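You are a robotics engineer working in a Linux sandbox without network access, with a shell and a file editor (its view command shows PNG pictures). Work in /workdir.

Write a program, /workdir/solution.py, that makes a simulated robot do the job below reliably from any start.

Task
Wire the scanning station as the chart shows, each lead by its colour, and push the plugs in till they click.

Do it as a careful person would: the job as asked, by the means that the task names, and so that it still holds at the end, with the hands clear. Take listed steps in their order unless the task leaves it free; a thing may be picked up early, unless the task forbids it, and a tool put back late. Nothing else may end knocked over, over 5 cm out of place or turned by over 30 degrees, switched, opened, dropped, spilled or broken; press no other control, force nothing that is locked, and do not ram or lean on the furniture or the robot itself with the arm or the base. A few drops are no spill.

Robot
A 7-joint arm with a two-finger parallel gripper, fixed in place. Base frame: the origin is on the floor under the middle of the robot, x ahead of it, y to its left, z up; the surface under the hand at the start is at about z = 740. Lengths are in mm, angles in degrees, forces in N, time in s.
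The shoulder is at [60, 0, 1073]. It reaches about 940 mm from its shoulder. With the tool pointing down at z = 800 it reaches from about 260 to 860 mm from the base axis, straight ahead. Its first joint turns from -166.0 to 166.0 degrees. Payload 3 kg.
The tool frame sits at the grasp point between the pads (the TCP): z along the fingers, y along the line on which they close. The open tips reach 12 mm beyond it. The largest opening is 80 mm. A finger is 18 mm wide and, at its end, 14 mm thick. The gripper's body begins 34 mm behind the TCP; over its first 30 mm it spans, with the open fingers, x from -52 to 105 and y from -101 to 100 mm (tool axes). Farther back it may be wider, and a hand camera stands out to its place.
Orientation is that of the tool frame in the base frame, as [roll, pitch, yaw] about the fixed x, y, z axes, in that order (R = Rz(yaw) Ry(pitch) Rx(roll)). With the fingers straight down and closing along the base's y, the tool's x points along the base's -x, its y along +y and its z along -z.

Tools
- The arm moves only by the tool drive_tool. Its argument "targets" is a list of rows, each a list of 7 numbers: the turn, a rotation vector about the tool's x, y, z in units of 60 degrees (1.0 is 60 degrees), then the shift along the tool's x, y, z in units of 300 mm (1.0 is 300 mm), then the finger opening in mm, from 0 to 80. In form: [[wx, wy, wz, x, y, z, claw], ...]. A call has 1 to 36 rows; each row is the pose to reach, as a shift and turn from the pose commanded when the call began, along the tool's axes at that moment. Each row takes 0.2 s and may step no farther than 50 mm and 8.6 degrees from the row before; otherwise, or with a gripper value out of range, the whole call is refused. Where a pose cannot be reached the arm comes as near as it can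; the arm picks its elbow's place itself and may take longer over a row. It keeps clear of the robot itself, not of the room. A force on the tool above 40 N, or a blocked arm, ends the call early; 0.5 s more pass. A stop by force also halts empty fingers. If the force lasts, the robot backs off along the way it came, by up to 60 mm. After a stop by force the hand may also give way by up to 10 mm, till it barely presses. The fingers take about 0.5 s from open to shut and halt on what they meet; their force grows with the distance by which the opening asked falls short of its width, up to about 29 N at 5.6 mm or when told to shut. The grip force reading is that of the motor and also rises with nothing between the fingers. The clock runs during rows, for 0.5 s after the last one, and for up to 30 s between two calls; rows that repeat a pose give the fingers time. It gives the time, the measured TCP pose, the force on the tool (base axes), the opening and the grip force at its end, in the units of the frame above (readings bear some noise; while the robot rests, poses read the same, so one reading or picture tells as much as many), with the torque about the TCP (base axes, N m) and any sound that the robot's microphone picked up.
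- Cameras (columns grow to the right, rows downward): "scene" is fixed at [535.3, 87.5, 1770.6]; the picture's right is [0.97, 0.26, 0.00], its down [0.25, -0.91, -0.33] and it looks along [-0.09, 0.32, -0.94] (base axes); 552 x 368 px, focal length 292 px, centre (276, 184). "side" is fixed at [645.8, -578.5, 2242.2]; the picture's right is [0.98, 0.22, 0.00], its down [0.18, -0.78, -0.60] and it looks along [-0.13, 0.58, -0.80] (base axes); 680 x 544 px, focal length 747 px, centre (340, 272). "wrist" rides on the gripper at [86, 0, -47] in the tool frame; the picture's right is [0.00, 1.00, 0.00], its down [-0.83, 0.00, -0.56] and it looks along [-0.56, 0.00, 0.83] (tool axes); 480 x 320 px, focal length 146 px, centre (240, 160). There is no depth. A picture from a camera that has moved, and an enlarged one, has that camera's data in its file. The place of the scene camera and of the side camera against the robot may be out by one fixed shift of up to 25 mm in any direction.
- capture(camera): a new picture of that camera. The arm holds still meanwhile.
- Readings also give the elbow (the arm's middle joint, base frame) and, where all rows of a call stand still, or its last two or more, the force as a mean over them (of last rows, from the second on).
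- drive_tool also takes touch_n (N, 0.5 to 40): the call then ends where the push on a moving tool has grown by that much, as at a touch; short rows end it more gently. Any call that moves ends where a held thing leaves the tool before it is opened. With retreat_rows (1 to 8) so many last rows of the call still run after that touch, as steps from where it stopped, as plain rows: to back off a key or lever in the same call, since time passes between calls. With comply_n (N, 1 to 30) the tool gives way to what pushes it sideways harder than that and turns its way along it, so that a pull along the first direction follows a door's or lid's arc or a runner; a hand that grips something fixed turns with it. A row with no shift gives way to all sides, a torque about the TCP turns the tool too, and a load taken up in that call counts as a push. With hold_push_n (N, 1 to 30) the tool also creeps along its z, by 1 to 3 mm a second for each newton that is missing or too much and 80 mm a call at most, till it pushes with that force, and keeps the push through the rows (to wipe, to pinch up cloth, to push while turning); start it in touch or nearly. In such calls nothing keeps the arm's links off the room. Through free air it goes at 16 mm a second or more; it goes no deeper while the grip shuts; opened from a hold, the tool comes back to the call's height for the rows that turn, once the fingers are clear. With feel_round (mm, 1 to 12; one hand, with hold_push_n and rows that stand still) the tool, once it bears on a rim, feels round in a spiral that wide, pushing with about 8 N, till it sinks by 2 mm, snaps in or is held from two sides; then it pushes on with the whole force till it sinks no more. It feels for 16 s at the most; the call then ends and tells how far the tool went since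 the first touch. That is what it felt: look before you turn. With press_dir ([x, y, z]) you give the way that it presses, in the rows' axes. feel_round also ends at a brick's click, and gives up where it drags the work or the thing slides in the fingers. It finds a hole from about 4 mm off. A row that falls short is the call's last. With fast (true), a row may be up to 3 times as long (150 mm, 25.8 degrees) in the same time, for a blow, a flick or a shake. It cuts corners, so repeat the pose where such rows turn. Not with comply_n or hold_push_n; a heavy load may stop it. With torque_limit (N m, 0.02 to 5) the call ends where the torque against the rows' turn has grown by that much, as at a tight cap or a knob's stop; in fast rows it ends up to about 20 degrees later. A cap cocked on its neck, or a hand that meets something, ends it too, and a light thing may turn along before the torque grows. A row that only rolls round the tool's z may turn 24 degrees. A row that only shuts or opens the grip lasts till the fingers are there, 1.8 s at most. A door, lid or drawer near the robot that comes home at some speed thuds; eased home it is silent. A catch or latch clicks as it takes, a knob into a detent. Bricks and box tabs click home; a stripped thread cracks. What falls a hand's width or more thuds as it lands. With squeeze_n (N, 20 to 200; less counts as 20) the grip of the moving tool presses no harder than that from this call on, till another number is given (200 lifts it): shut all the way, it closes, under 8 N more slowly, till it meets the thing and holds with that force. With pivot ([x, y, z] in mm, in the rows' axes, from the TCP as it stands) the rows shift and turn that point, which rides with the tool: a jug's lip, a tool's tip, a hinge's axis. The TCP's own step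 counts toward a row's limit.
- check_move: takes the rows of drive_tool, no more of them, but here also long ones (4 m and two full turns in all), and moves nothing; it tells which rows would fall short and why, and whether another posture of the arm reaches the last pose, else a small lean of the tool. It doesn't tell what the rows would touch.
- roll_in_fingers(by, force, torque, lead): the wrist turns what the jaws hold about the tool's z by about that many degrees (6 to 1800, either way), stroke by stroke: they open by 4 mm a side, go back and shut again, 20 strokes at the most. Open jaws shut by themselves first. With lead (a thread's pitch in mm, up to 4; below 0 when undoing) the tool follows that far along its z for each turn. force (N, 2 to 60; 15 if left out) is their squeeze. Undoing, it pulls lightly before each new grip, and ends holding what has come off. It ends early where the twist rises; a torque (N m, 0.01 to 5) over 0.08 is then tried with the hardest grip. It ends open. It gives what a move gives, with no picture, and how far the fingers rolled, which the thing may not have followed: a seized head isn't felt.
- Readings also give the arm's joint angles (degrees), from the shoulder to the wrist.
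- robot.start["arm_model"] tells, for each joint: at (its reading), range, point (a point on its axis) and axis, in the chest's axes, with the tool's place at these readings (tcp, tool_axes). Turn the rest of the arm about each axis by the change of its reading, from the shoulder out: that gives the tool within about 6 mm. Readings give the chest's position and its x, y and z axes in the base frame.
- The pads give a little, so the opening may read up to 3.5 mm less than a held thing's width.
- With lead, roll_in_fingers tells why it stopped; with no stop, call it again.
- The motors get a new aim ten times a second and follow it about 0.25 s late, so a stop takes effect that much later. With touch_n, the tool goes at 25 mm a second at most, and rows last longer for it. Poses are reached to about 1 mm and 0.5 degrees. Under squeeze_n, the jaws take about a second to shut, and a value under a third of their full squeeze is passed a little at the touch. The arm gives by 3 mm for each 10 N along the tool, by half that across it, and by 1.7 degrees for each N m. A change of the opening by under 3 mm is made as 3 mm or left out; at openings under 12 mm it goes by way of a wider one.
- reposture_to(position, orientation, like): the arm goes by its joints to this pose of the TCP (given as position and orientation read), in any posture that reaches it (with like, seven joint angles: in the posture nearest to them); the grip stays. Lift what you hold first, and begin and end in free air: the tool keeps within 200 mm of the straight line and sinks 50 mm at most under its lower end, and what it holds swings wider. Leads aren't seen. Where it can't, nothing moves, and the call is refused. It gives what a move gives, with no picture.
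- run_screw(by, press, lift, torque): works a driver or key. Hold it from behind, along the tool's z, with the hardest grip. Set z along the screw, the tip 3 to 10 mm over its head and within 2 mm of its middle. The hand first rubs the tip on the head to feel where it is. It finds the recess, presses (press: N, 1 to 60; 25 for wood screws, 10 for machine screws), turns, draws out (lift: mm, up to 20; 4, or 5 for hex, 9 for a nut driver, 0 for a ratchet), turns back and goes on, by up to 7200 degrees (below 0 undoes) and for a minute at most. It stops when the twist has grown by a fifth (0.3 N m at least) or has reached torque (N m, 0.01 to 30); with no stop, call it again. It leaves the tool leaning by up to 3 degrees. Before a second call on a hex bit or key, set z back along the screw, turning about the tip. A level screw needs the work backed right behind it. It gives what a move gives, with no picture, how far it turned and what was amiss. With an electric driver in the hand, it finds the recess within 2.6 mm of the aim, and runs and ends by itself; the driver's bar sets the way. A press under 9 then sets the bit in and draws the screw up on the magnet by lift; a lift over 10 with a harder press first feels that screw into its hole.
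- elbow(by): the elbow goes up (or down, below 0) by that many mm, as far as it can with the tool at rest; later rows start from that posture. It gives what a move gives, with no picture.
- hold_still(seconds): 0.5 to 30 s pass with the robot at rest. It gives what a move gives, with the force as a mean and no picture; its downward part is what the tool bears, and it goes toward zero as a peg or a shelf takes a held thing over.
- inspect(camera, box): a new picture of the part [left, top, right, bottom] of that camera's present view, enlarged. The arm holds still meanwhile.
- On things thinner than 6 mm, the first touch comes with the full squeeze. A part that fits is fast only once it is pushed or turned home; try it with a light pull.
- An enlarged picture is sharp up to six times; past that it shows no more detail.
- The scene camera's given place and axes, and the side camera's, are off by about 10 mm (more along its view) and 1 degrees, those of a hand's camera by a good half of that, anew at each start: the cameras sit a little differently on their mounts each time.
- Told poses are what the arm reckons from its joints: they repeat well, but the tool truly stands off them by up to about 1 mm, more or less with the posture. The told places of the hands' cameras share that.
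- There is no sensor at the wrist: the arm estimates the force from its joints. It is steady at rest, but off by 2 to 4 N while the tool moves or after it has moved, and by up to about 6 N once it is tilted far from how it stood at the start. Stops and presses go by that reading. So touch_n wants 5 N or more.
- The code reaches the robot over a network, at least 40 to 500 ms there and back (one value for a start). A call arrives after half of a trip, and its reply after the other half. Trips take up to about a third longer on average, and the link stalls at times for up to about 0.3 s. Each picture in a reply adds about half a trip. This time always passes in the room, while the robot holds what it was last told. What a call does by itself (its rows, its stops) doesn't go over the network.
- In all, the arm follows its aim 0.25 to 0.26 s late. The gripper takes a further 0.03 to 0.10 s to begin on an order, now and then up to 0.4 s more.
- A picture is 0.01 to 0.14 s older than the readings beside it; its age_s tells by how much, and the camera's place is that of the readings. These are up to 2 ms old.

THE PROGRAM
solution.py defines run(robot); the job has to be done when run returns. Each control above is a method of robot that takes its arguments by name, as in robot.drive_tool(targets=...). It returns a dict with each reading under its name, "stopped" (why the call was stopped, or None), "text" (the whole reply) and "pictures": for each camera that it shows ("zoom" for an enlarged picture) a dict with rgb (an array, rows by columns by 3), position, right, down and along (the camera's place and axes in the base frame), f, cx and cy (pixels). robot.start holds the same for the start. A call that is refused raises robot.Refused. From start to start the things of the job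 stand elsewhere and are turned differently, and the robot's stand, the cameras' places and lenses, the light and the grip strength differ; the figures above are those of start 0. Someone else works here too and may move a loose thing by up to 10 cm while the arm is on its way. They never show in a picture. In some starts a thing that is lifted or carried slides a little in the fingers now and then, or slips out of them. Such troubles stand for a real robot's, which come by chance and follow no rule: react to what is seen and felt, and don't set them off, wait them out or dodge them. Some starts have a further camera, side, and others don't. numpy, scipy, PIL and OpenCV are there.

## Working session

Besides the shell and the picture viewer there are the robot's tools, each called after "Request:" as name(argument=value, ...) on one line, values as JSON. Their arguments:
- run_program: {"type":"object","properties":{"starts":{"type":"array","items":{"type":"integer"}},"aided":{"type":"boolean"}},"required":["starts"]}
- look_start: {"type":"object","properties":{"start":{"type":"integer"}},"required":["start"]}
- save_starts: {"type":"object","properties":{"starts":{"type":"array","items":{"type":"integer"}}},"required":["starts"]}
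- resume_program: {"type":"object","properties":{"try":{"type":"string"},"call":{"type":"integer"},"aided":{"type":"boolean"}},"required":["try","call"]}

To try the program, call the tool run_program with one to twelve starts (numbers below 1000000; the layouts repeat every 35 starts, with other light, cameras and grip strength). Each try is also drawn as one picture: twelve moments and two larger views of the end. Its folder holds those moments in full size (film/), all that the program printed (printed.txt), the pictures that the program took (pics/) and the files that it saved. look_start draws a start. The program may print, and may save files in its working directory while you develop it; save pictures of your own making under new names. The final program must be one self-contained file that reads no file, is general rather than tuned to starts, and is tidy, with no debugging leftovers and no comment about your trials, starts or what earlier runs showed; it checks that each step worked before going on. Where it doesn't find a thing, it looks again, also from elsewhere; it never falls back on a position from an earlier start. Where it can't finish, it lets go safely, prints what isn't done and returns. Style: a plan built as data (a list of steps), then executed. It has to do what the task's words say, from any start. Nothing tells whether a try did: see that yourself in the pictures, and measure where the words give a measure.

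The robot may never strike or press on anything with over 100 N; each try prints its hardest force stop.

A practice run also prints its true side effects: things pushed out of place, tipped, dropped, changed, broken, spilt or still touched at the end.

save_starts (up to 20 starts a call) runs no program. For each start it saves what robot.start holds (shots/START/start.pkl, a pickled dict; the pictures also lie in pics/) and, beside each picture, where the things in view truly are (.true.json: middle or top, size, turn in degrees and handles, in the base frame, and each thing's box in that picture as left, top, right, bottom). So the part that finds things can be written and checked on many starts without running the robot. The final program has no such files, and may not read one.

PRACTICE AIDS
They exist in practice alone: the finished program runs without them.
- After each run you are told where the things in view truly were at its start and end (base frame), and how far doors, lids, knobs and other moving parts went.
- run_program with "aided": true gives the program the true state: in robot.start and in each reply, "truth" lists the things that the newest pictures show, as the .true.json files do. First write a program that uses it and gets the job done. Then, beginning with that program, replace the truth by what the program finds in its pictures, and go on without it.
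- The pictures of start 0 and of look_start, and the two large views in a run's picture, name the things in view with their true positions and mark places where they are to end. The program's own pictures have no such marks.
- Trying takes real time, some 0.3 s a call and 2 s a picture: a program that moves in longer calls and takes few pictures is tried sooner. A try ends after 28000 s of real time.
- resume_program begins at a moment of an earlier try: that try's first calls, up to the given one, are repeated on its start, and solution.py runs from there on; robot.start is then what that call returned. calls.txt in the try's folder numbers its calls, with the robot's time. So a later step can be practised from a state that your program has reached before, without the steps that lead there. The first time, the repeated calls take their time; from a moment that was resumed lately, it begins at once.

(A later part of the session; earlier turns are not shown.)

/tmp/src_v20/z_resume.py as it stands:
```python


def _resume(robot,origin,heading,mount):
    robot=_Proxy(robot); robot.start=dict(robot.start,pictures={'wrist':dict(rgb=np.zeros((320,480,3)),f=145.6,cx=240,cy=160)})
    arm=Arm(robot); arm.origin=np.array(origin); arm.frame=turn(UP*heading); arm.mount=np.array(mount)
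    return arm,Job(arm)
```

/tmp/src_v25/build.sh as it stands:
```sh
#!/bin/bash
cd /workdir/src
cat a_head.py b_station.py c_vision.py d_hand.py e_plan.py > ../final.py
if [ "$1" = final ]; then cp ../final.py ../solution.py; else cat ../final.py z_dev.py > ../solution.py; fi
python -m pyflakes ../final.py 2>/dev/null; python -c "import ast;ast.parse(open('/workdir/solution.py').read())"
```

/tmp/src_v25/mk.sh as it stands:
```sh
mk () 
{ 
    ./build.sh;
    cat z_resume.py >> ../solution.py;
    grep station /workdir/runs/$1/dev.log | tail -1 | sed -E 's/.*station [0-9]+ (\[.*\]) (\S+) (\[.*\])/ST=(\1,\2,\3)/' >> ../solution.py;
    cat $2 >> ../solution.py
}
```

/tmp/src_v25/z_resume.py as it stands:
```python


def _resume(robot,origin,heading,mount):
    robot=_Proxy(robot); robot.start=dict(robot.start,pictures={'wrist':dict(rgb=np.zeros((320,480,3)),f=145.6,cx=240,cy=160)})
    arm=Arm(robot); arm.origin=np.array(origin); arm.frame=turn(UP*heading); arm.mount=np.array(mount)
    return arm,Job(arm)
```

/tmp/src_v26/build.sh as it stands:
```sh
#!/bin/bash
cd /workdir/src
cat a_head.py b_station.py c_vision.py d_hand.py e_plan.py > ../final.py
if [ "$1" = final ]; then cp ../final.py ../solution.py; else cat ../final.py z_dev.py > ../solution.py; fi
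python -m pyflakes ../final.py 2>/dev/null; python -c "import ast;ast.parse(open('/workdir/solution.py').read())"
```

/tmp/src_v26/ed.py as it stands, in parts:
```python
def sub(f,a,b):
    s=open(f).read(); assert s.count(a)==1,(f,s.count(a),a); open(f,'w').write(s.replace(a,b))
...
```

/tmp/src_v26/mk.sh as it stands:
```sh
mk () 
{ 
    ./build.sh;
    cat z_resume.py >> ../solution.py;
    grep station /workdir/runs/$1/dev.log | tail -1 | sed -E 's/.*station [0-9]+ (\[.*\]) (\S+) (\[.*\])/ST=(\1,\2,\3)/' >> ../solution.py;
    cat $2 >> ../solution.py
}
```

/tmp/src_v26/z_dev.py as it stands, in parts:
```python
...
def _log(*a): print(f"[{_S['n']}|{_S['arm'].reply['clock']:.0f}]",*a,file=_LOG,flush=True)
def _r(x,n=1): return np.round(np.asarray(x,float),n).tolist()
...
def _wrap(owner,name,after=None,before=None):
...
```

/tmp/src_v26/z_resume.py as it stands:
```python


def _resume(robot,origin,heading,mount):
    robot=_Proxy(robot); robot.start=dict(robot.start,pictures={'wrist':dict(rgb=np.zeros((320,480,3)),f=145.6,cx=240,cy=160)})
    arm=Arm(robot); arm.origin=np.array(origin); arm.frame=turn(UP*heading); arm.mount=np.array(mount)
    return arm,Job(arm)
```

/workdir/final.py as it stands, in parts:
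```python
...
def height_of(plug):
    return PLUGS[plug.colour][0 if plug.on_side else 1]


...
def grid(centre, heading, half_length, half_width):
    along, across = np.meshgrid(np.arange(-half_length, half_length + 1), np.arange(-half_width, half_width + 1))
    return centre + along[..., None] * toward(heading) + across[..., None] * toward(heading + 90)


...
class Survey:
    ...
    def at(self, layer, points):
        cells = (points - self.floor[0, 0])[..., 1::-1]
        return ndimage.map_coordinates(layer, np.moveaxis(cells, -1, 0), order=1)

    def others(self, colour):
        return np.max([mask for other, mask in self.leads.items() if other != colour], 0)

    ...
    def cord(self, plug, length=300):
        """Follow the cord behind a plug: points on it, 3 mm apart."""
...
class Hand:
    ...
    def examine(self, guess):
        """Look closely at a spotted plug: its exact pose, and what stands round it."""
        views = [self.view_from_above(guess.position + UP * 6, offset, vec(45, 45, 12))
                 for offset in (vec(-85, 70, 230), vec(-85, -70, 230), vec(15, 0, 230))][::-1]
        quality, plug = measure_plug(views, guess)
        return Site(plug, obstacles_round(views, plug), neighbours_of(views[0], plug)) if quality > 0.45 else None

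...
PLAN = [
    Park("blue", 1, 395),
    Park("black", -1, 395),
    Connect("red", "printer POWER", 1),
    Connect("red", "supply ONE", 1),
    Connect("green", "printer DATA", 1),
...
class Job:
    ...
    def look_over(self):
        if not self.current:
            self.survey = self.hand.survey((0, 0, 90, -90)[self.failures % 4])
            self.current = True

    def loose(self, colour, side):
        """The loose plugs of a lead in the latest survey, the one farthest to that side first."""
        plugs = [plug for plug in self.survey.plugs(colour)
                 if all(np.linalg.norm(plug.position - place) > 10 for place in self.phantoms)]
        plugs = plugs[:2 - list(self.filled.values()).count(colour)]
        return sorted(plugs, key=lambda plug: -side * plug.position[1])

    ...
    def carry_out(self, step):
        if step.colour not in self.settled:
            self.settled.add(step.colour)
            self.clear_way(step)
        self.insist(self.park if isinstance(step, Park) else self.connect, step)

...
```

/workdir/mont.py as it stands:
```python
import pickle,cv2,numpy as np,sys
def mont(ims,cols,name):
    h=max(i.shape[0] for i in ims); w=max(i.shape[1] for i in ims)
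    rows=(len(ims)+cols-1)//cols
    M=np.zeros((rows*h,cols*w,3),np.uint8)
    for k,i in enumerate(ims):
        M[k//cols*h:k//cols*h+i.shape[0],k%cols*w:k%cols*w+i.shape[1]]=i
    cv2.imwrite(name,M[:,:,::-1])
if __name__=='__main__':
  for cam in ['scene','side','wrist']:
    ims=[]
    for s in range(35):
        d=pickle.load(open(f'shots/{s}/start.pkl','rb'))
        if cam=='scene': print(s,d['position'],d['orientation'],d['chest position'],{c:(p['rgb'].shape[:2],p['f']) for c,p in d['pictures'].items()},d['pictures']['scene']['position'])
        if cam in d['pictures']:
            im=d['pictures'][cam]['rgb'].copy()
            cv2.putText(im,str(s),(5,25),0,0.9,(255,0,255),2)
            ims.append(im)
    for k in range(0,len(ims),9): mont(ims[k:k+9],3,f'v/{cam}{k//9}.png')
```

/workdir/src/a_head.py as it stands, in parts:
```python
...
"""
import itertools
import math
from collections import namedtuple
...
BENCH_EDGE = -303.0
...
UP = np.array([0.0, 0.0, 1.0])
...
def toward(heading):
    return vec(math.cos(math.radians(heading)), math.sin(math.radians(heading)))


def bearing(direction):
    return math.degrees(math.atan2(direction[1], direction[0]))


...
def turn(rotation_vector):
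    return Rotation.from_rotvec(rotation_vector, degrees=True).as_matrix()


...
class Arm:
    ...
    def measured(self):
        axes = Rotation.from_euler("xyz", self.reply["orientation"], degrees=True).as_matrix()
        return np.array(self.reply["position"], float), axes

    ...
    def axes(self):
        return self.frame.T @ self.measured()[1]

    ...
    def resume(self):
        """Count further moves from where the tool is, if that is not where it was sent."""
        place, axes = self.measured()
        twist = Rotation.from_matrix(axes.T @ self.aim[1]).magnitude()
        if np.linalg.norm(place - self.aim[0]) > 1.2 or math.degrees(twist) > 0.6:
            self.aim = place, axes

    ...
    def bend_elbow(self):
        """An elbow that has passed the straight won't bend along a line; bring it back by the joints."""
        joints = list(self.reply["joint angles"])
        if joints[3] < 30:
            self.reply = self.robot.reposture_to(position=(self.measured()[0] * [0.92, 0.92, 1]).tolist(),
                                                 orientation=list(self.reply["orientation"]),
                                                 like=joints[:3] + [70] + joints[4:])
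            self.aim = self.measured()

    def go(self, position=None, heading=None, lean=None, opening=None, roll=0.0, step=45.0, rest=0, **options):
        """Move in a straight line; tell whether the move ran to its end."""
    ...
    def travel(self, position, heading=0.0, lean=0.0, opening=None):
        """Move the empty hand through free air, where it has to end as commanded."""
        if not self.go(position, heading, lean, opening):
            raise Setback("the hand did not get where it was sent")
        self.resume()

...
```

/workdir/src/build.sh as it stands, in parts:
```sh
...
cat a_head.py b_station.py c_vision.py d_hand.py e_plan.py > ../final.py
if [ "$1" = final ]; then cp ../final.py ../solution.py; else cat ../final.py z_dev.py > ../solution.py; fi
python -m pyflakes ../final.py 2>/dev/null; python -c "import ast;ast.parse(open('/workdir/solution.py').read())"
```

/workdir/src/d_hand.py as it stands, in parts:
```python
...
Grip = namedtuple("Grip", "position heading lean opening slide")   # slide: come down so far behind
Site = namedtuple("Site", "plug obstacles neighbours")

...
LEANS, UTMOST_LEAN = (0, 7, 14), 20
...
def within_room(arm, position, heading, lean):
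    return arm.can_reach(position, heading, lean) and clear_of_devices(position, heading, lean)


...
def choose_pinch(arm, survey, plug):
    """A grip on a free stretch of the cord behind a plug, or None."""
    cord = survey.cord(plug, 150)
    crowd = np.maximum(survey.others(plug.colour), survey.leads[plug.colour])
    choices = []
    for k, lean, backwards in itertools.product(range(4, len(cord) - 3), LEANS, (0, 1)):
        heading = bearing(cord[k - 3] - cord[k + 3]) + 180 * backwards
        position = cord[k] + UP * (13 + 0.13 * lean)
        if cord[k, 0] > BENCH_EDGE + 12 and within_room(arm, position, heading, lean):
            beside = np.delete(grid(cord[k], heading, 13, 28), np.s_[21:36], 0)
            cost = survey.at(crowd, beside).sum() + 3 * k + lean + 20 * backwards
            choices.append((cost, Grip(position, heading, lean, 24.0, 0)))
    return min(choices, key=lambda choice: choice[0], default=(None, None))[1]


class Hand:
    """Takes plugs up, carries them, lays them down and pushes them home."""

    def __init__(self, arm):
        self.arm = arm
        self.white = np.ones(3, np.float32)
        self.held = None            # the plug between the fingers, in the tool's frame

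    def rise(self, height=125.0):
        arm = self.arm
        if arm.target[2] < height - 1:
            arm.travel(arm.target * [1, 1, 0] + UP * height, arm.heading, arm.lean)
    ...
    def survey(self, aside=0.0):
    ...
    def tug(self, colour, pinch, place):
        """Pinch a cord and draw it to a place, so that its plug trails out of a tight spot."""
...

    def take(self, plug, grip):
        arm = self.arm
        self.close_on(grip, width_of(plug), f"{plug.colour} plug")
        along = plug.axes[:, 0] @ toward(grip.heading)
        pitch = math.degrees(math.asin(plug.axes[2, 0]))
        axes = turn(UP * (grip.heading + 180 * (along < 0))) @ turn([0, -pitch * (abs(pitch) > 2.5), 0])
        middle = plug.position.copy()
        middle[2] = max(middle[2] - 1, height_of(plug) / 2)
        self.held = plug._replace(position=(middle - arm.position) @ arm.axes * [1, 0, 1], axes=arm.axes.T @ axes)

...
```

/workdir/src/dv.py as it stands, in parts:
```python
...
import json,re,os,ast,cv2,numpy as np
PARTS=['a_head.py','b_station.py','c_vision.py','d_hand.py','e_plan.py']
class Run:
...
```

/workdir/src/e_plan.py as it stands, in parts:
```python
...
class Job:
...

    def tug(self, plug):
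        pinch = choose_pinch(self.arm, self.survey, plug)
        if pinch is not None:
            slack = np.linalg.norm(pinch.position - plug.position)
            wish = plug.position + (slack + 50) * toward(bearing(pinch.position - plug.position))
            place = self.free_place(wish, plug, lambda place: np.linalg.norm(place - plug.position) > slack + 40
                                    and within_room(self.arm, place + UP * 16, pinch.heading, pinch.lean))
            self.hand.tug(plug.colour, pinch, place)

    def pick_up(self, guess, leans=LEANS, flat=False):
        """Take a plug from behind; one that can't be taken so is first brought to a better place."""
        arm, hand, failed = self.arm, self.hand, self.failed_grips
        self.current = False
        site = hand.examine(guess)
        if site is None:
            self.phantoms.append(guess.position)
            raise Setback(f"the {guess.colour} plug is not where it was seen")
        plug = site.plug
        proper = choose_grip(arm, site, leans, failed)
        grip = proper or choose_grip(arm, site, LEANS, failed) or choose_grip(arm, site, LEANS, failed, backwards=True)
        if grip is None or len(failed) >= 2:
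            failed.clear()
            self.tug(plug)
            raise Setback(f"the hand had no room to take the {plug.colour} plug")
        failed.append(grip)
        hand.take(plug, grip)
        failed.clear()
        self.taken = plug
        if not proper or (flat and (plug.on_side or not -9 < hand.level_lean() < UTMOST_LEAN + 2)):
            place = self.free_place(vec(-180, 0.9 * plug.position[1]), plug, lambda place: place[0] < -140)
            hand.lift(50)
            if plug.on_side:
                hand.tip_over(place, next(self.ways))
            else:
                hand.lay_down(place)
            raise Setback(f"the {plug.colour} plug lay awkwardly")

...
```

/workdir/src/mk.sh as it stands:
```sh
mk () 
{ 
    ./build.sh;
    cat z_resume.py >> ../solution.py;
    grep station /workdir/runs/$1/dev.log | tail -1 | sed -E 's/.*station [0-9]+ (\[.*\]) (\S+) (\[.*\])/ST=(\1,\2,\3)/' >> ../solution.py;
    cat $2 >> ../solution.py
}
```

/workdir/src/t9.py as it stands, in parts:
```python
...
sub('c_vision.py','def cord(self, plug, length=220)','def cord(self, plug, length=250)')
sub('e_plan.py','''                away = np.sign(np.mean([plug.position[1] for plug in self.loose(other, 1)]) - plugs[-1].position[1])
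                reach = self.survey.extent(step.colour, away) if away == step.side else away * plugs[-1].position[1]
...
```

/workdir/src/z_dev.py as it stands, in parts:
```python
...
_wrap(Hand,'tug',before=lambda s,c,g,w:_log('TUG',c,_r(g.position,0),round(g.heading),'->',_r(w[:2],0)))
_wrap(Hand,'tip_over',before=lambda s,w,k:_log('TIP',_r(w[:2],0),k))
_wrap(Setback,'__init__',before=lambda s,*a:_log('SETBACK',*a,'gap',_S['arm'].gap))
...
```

View /workdir/v/s.png

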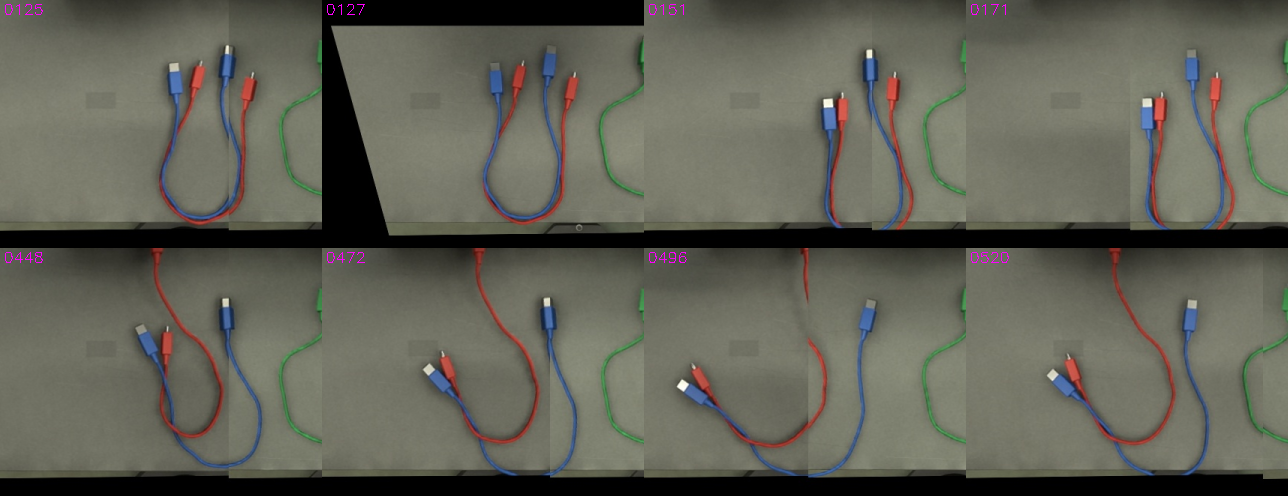

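```bash
cd /workdir/src; cat ed.py; cat x8.py; python - <<'E'
from ed import *
sub('d_hand.py','''        if cord[k, 0] > BENCH_EDGE + 12 and within_room(arm, position, heading, lean):
            beside = np.delete(grid(cord[k], heading, 13, 28), np.s_[21:36], 0)
''','''        alone = survey.at(others, grid(cord[k], heading, 9, 9)).sum() < 25
        if alone and cord[k, 0] > BENCH_EDGE + 12 and within_room(arm, position, heading, lean):
            beside = np.delete(grid(cord[k], heading, 13, 28), np.s_[21:36], 0)
''')
sub('d_hand.py','''    cord = survey.cord(plug, 150)
    crowd = np.maximum(survey.others(plug.colour), survey.leads[plug.colour])
''','''    cord, others = survey.cord(plug, 150), survey.others(plug.colour)
    crowd = np.maximum(others, survey.leads[plug.colour])
''')
sub('d_hand.py','''

class Hand:
''','''

def choose_nudge(arm, site):
    """A fingertip's place on top of a plug, and the shift that takes it clearest of other things; or None."""
    plug = site.plug
    along = bearing(plug.axes[:, 0])
    crowd = (np.r_[site.neighbours, site.obstacles] - plug.position)[:, :2]
    choices = []
    for way, lean, backwards in itertools.product(range(-165, 180, 30), LEANS, (0, 1)):
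        shift, heading = 32 * toward(along + way), along + 180 * backwards
        position = plug.position + 7 * toward(along + math.copysign(90, way)) + UP * (height_of(plug) / 2 + 12)
        if (BENCH_EDGE + 40 < position[0] + shift[0] < -60
                and all(within_room(arm, place, heading, lean) for place in (position, position + shift))):
            met, near = (np.sum(np.linalg.norm(crowd - share * shift[:2], axis=1) < radius)
                         for share, radius in ((0.5, 14), (1.0, 30)))
            cost = 2 * met + near + 3 * lean + 20 * backwards + abs(abs(way) - 90) / 10
            choices.append((cost, Nudge(position, heading, lean, shift)))
    return min(choices, key=lambda choice: choice[0], default=(None, None))[1]


class Hand:
''')
sub('d_hand.py','''Site = namedtuple(''','''Nudge = namedtuple("Nudge", "position heading lean shift")
Site = namedtuple(''')
sub('d_hand.py','''    def take(self, plug, grip):
''','''    def nudge(self, position, heading, lean, shift):
        """Rest a fingertip on a plug and slide it over the bench."""
        arm = self.arm
        arm.travel(position * [1, 1, 0] + UP * 110, heading, lean, opening=0)
        arm.travel(position + UP * 25, heading, lean)
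        arm.go(position + UP * 2, step=5, touch_n=9)
        if arm.go(rest=5, hold_push_n=7):
            arm.resume()
            arm.go(arm.target + shift, step=3, hold_push_n=7)
        arm.resume()
        arm.go(arm.target + UP * 40, step=10)

    def take(self, plug, grip):
''')
sub('e_plan.py','''    def tug(self, plug):
        pinch = choose_pinch(self.arm, self.survey, plug)
        if pinch is not None:
''','''    def make_room(self, site):
        """Bring a plug out of a tight spot, by its cord and by its top in turn."""
        plug = site.plug
        pinch, nudge = choose_pinch(self.arm, self.survey, plug), choose_nudge(self.arm, site)
        if nudge is not None and (pinch is None or self.failures % 2):
            self.hand.nudge(*nudge)
        elif pinch is not None:
''')
sub('e_plan.py','''            self.tug(plug)
''','''            self.make_room(site)
''')
sub('a_head.py','''        if joints[3] < 30:
            self.reply = self.robot.reposture_to(position=(self.measured()[0] * [0.92, 0.92, 1]).tolist(),
                                                 orientation=list(self.reply["orientation"]),
                                                 like=joints[:3] + [70] + joints[4:])
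            self.aim = self.measured()
''','''        if joints[3] < 30:
            with contextlib.suppress(self.robot.Refused):
                self.reply = self.robot.reposture_to(position=(self.measured()[0] * [0.92, 0.92, 1]).tolist(),
                                                     orientation=list(self.reply["orientation"]),
                                                     like=joints[:3] + [70] + joints[4:])
                self.aim = self.measured()
''')
sub('a_head.py','''import itertools
''','''import contextlib
import itertools
''')
sub('z_dev.py','''_wrap(Hand,'tip_over',''','''_wrap(Hand,'nudge',before=lambda s,p,h,l,w:_log('NUDGE',_r(p,0),round(h),l,'by',_r(w[:2],0)))
_wrap(Hand,'tip_over',''')
E
grep -n "" /workdir/runs/034_start193/calls.txt | sed -n '141,153p'
```

```text
def sub(f,a,b):
    s=open(f).read(); assert s.count(a)==1,(f,s.count(a),a); open(f,'w').write(s.replace(a,b))
def between(f,a,b,new):
    s=open(f).read(); i=s.index(a); j=s.index(b,i+1) if b else len(s); open(f,'w').write(s[:i]+new+s[j:])

def run(robot):
    print({k:v for k,v in robot.start.items() if k not in('pictures','truth','text','arm_model')})
    arm,job=_resume(robot,*ST)
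    J=list(arm.reply['joint angles'])
    place=arm.measured()[0]; place[:2]*=0.92
    r=arm.robot.reposture_to(position=place.tolist(),orientation=list(arm.reply['orientation']),like=J[:3]+[70]+J[4:])
    print(r['text'][:500]); arm.reply=r; arm.aim=arm.measured()
    arm.travel(vec(-100,100,200)); print(arm.position,arm.reply['joint angles'])
141:141 242.5 s drive_tool
142:142 243.9 s drive_tool
143:143 245.8 s drive_tool
144:144 247.3 s drive_tool
145:145 248.4 s drive_tool
146:146 250.3 s drive_tool
147:147 250.5 s inspect
148:148 253.7 s drive_tool
149:149 253.8 s inspect
150:150 257.0 s drive_tool
151:151 257.2 s inspect
152:152 263.4 s drive_tool
153:153 263.6 s inspect
```

```bash
cd /workdir/src; cat > x9.py <<'E'

def run(robot):
    arm,job=_resume(robot,*ST)
    job.settled.add('blue')
    job.carry_out(PLAN[0])
    job.look_over()
    for c in ('red','green','yellow','black'):
        site=job.hand.examine(job.loose(c,1)[0]); n=choose_nudge(arm,site)
        job.hand.nudge(*n); _log('end force',arm.reply['wrist_force'])
        job.current=False; job.look_over()
        P=min(job.loose(c,1),key=lambda p:np.linalg.norm(p.position-site.plug.position-n.shift))
        job.hand.examine(P)
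E
. mk.sh; mk 034_start193 x9.py
```

```text
(no output)
```

Request:
resume_program(try="034_start193", call=144, aided=true)

```text
start 193: the program ran to its end; ended at 546 s after 177 calls; force stops 0; side effects: none; picture: runs/036_start193/film.png
truly, at the start (base frame, mm): red lead middle [209.0, 490.0, 743.0]; red plug middle [286.0, 583.0, 746.0], turned -57.0 degrees; red plug middle [325.0, 522.0, 746.0], turned -57.0 degrees; black lead middle [622.0, 168.0, 744.0]; black plug middle [692.0, 266.0, 746.0], turned -49.0 degrees; black plug middle [729.0, 218.0, 746.0], turned -50.0 degrees; green lead middle [362.0, 385.0, 743.0]; green plug middle [430.0, 485.0, 746.0], turned -51.0 degrees; green plug middle [475.0, 429.0, 746.0], turned -51.0 degrees; yellow lead middle [523.0, 213.0, 743.0]; yellow plug middle [541.0, 335.0, 747.0], turned -25.0 degrees; yellow plug middle [606.0, 304.0, 747.0], turned -25.0 degrees; blue lead middle [79.0, 709.0, 743.0]; blue plug middle [186.0, 768.0, 747.0], turned -78.0 degrees; blue plug middle [201.0, 698.0, 747.0], turned -78.0 degrees
truly, at the end (base frame, mm): red lead middle [208.0, 458.0, 743.0]; red plug middle [216.0, 587.0, 746.0], turned -20.0 degrees; red plug middle [325.0, 521.0, 746.0], turned -49.0 degrees; black lead middle [619.0, 164.0, 743.0]; black plug middle [691.0, 245.0, 746.0], turned -61.0 degrees; black plug middle [729.0, 218.0, 746.0], turned -50.0 degrees; green lead middle [363.0, 382.0, 743.0]; green plug middle [440.0, 464.0, 746.0], turned -59.0 degrees; green plug middle [475.0, 429.0, 746.0], turned -53.0 degrees; yellow lead middle [450.0, 241.0, 743.0]; yellow plug middle [395.0, 371.0, 748.0], turned 21.0 degrees; yellow plug middle [485.0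, 351.0, 747.0], turned -5.0 degrees; blue lead middle [26.0, 645.0, 743.0]; blue plug middle [66.0, 767.0, 747.0], turned -28.0 degrees; blue plug middle [114.0, 717.0, 747.0], turned -36.0 degrees
Trying again: the hand had no room to take the blue plug.
```

```bash
cd /workdir; cut -c1-175 runs/036_start193/dev.log | grep -v "grip None\|closed\|took"; python - <<'E'
import cv2,glob,numpy as np
from mont import mont
fs=sorted(glob.glob('runs/036_start193/sv*.jpg'))
ims=[]
for f in fs[:8]:
    im=cv2.imread(f)[:330,40:1000,::-1].copy()
    im=cv2.resize(im,None,fx=.6,fy=.6,interpolation=cv2.INTER_AREA)
    cv2.putText(im,f[-8:-4],(3,14),0,.5,(255,0,255),1); ims.append(im)
mont(ims,2,'v/s.png')
E
```

```text
[0|247] == blue 1 395
[13|267] seen q=0.98 blue [-163.5, 224.3, 7.8] hd=4 pitch=-0.7 roll=0.3 side=0  TRUE [-165.5, 224.0, 5.8] hd=4 tilt=90
[13|267] NUDGE [-164.0, 231.0, 27.0] 4 0 by [6.0, 31.0]
[19|278] SETBACK the hand had no room to take the blue plug gap 0.0
[33|301] seen q=0.97 blue [-156.5, 240.9, 7.2] hd=9 pitch=-0.3 roll=-0.1 side=0  TRUE [-159.2, 240.2, 5.8] hd=9 tilt=90
[33|301] grip skew=0 lean=0 open=22 slide=0 z=14.5
[40|313] move blue -> [-141.0, 495.0]
[58|348] seen q=0.95 blue [-128.5, 198.3, 8.1] hd=-53 pitch=-2.2 roll=0.3 side=0  TRUE [-131.4, 197.5, 6.8] hd=-53 tilt=86
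[58|348] grip skew=0 lean=0 open=30 slide=0 z=14.5
[65|361] move blue -> [-141.0, 425.0]
[83|397] seen q=0.96 red [-158.3, 271.5, 6.8] hd=24 pitch=-0.5 roll=-0.5 side=0  TRUE [-160.6, 270.4, 4.8] hd=24 tilt=90
[83|397] NUDGE [-155.0, 265.0, 25.0] 24 0 by [5.0, -32.0]
[89|408] end force [0.4, 0.3, 1.1]
[102|427] seen q=0.98 red [-155.8, 261.8, 7.0] hd=25 pitch=-0.2 roll=-0.6 side=0  TRUE [-158.5, 261.2, 4.8] hd=25 tilt=90
[108|434] seen q=0.96 green [-76.4, 38.1, 6.5] hd=-6 pitch=0.3 roll=-0.5 side=0  TRUE [-78.7, 37.2, 4.8] hd=-6 tilt=90
[108|434] NUDGE [-77.0, 31.0, 25.0] -6 0 by [-12.0, -30.0]
[114|446] end force [-0.7, -1.0, 0.6]
[127|466] seen q=0.94 green [-83.7, 15.8, 6.0] hd=-14 pitch=0.4 roll=-0.8 side=0  TRUE [-86.5, 15.1, 4.8] hd=-14 tilt=90
[133|475] seen q=0.95 yellow [-167.4, -37.8, 7.9] hd=49 pitch=-2.4 roll=0.5 side=0  TRUE [-170.3, -38.7, 6.8] hd=49 tilt=88
[133|475] NUDGE [-173.0, -33.0, 27.0] 49 0 by [-18.0, 26.0]
[139|488] end force [0.2, -2.1, 2.0]
[152|507] seen q=0.95 yellow [-182.7, -18.2, 7.6] hd=66 pitch=-1.8 roll=-0.3 side=0  TRUE [-185.7, -19.0, 6.8] hd=66 tilt=87
[158|517] seen q=0.90 black [-46.9, -301.6, 6.1] hd=-7 pitch=-1.1 roll=2.4 side=0  TRUE [-49.5, -302.2, 4.8] hd=-7 tilt=90
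[158|517] NUDGE [-48.0, -309.0, 25.0] -7 0 by [-25.0, -20.0]
[164|528] end force [0.1, -0.7, 1.1]
[177|545] seen q=0.83 black [-61.1, -316.9, 5.8] hd=-16 pitch=-0.4 roll=3.3 side=0  TRUE [-64.4, -317.2, 4.8] hd=-16 tilt=90
```

View /workdir/v/s.png

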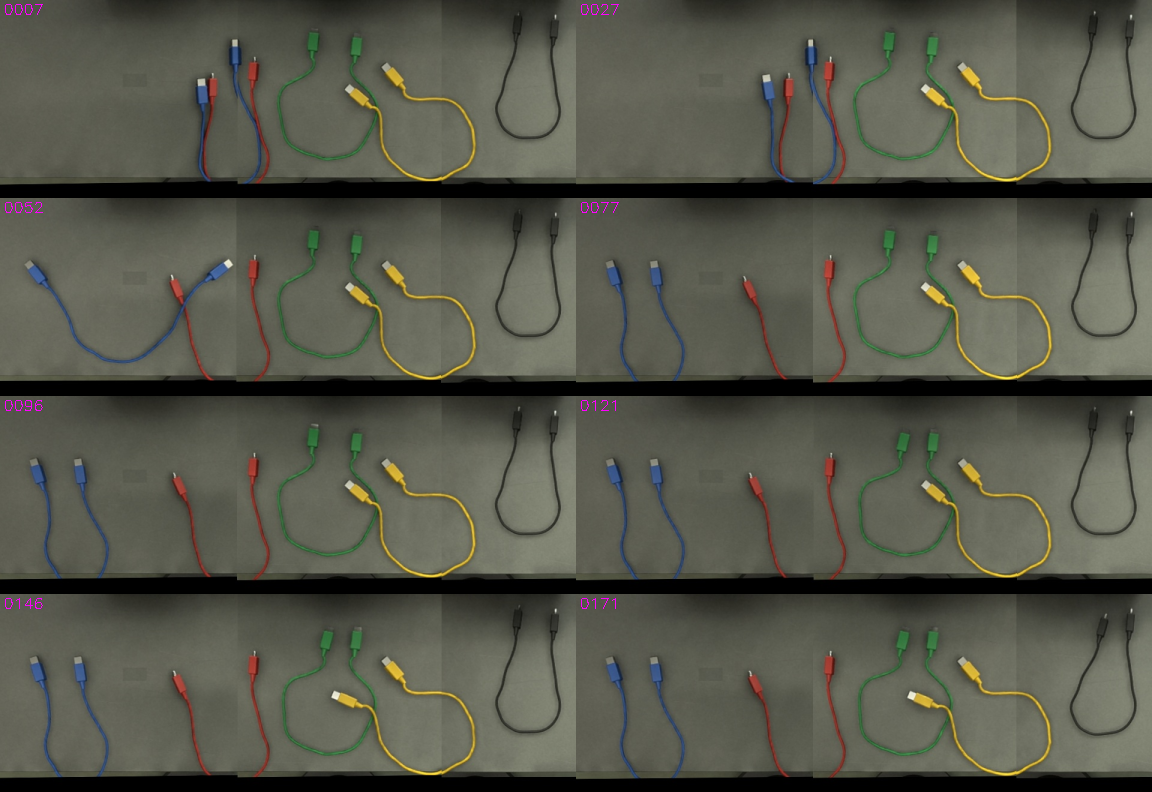

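```bash
cd /workdir/src; python - <<'E'
from ed import *
sub('d_hand.py','shift, heading = 32 * toward(along + way)','shift, heading = 40 * toward(along + way)')
sub('d_hand.py','for share, radius in ((0.5, 14), (1.0, 30)))','for share, radius in ((0.4, 14), (0.8, 30)))')
E
./build.sh; cat z_shuffle.py >> ../solution.py
```

```text
(no output)
```

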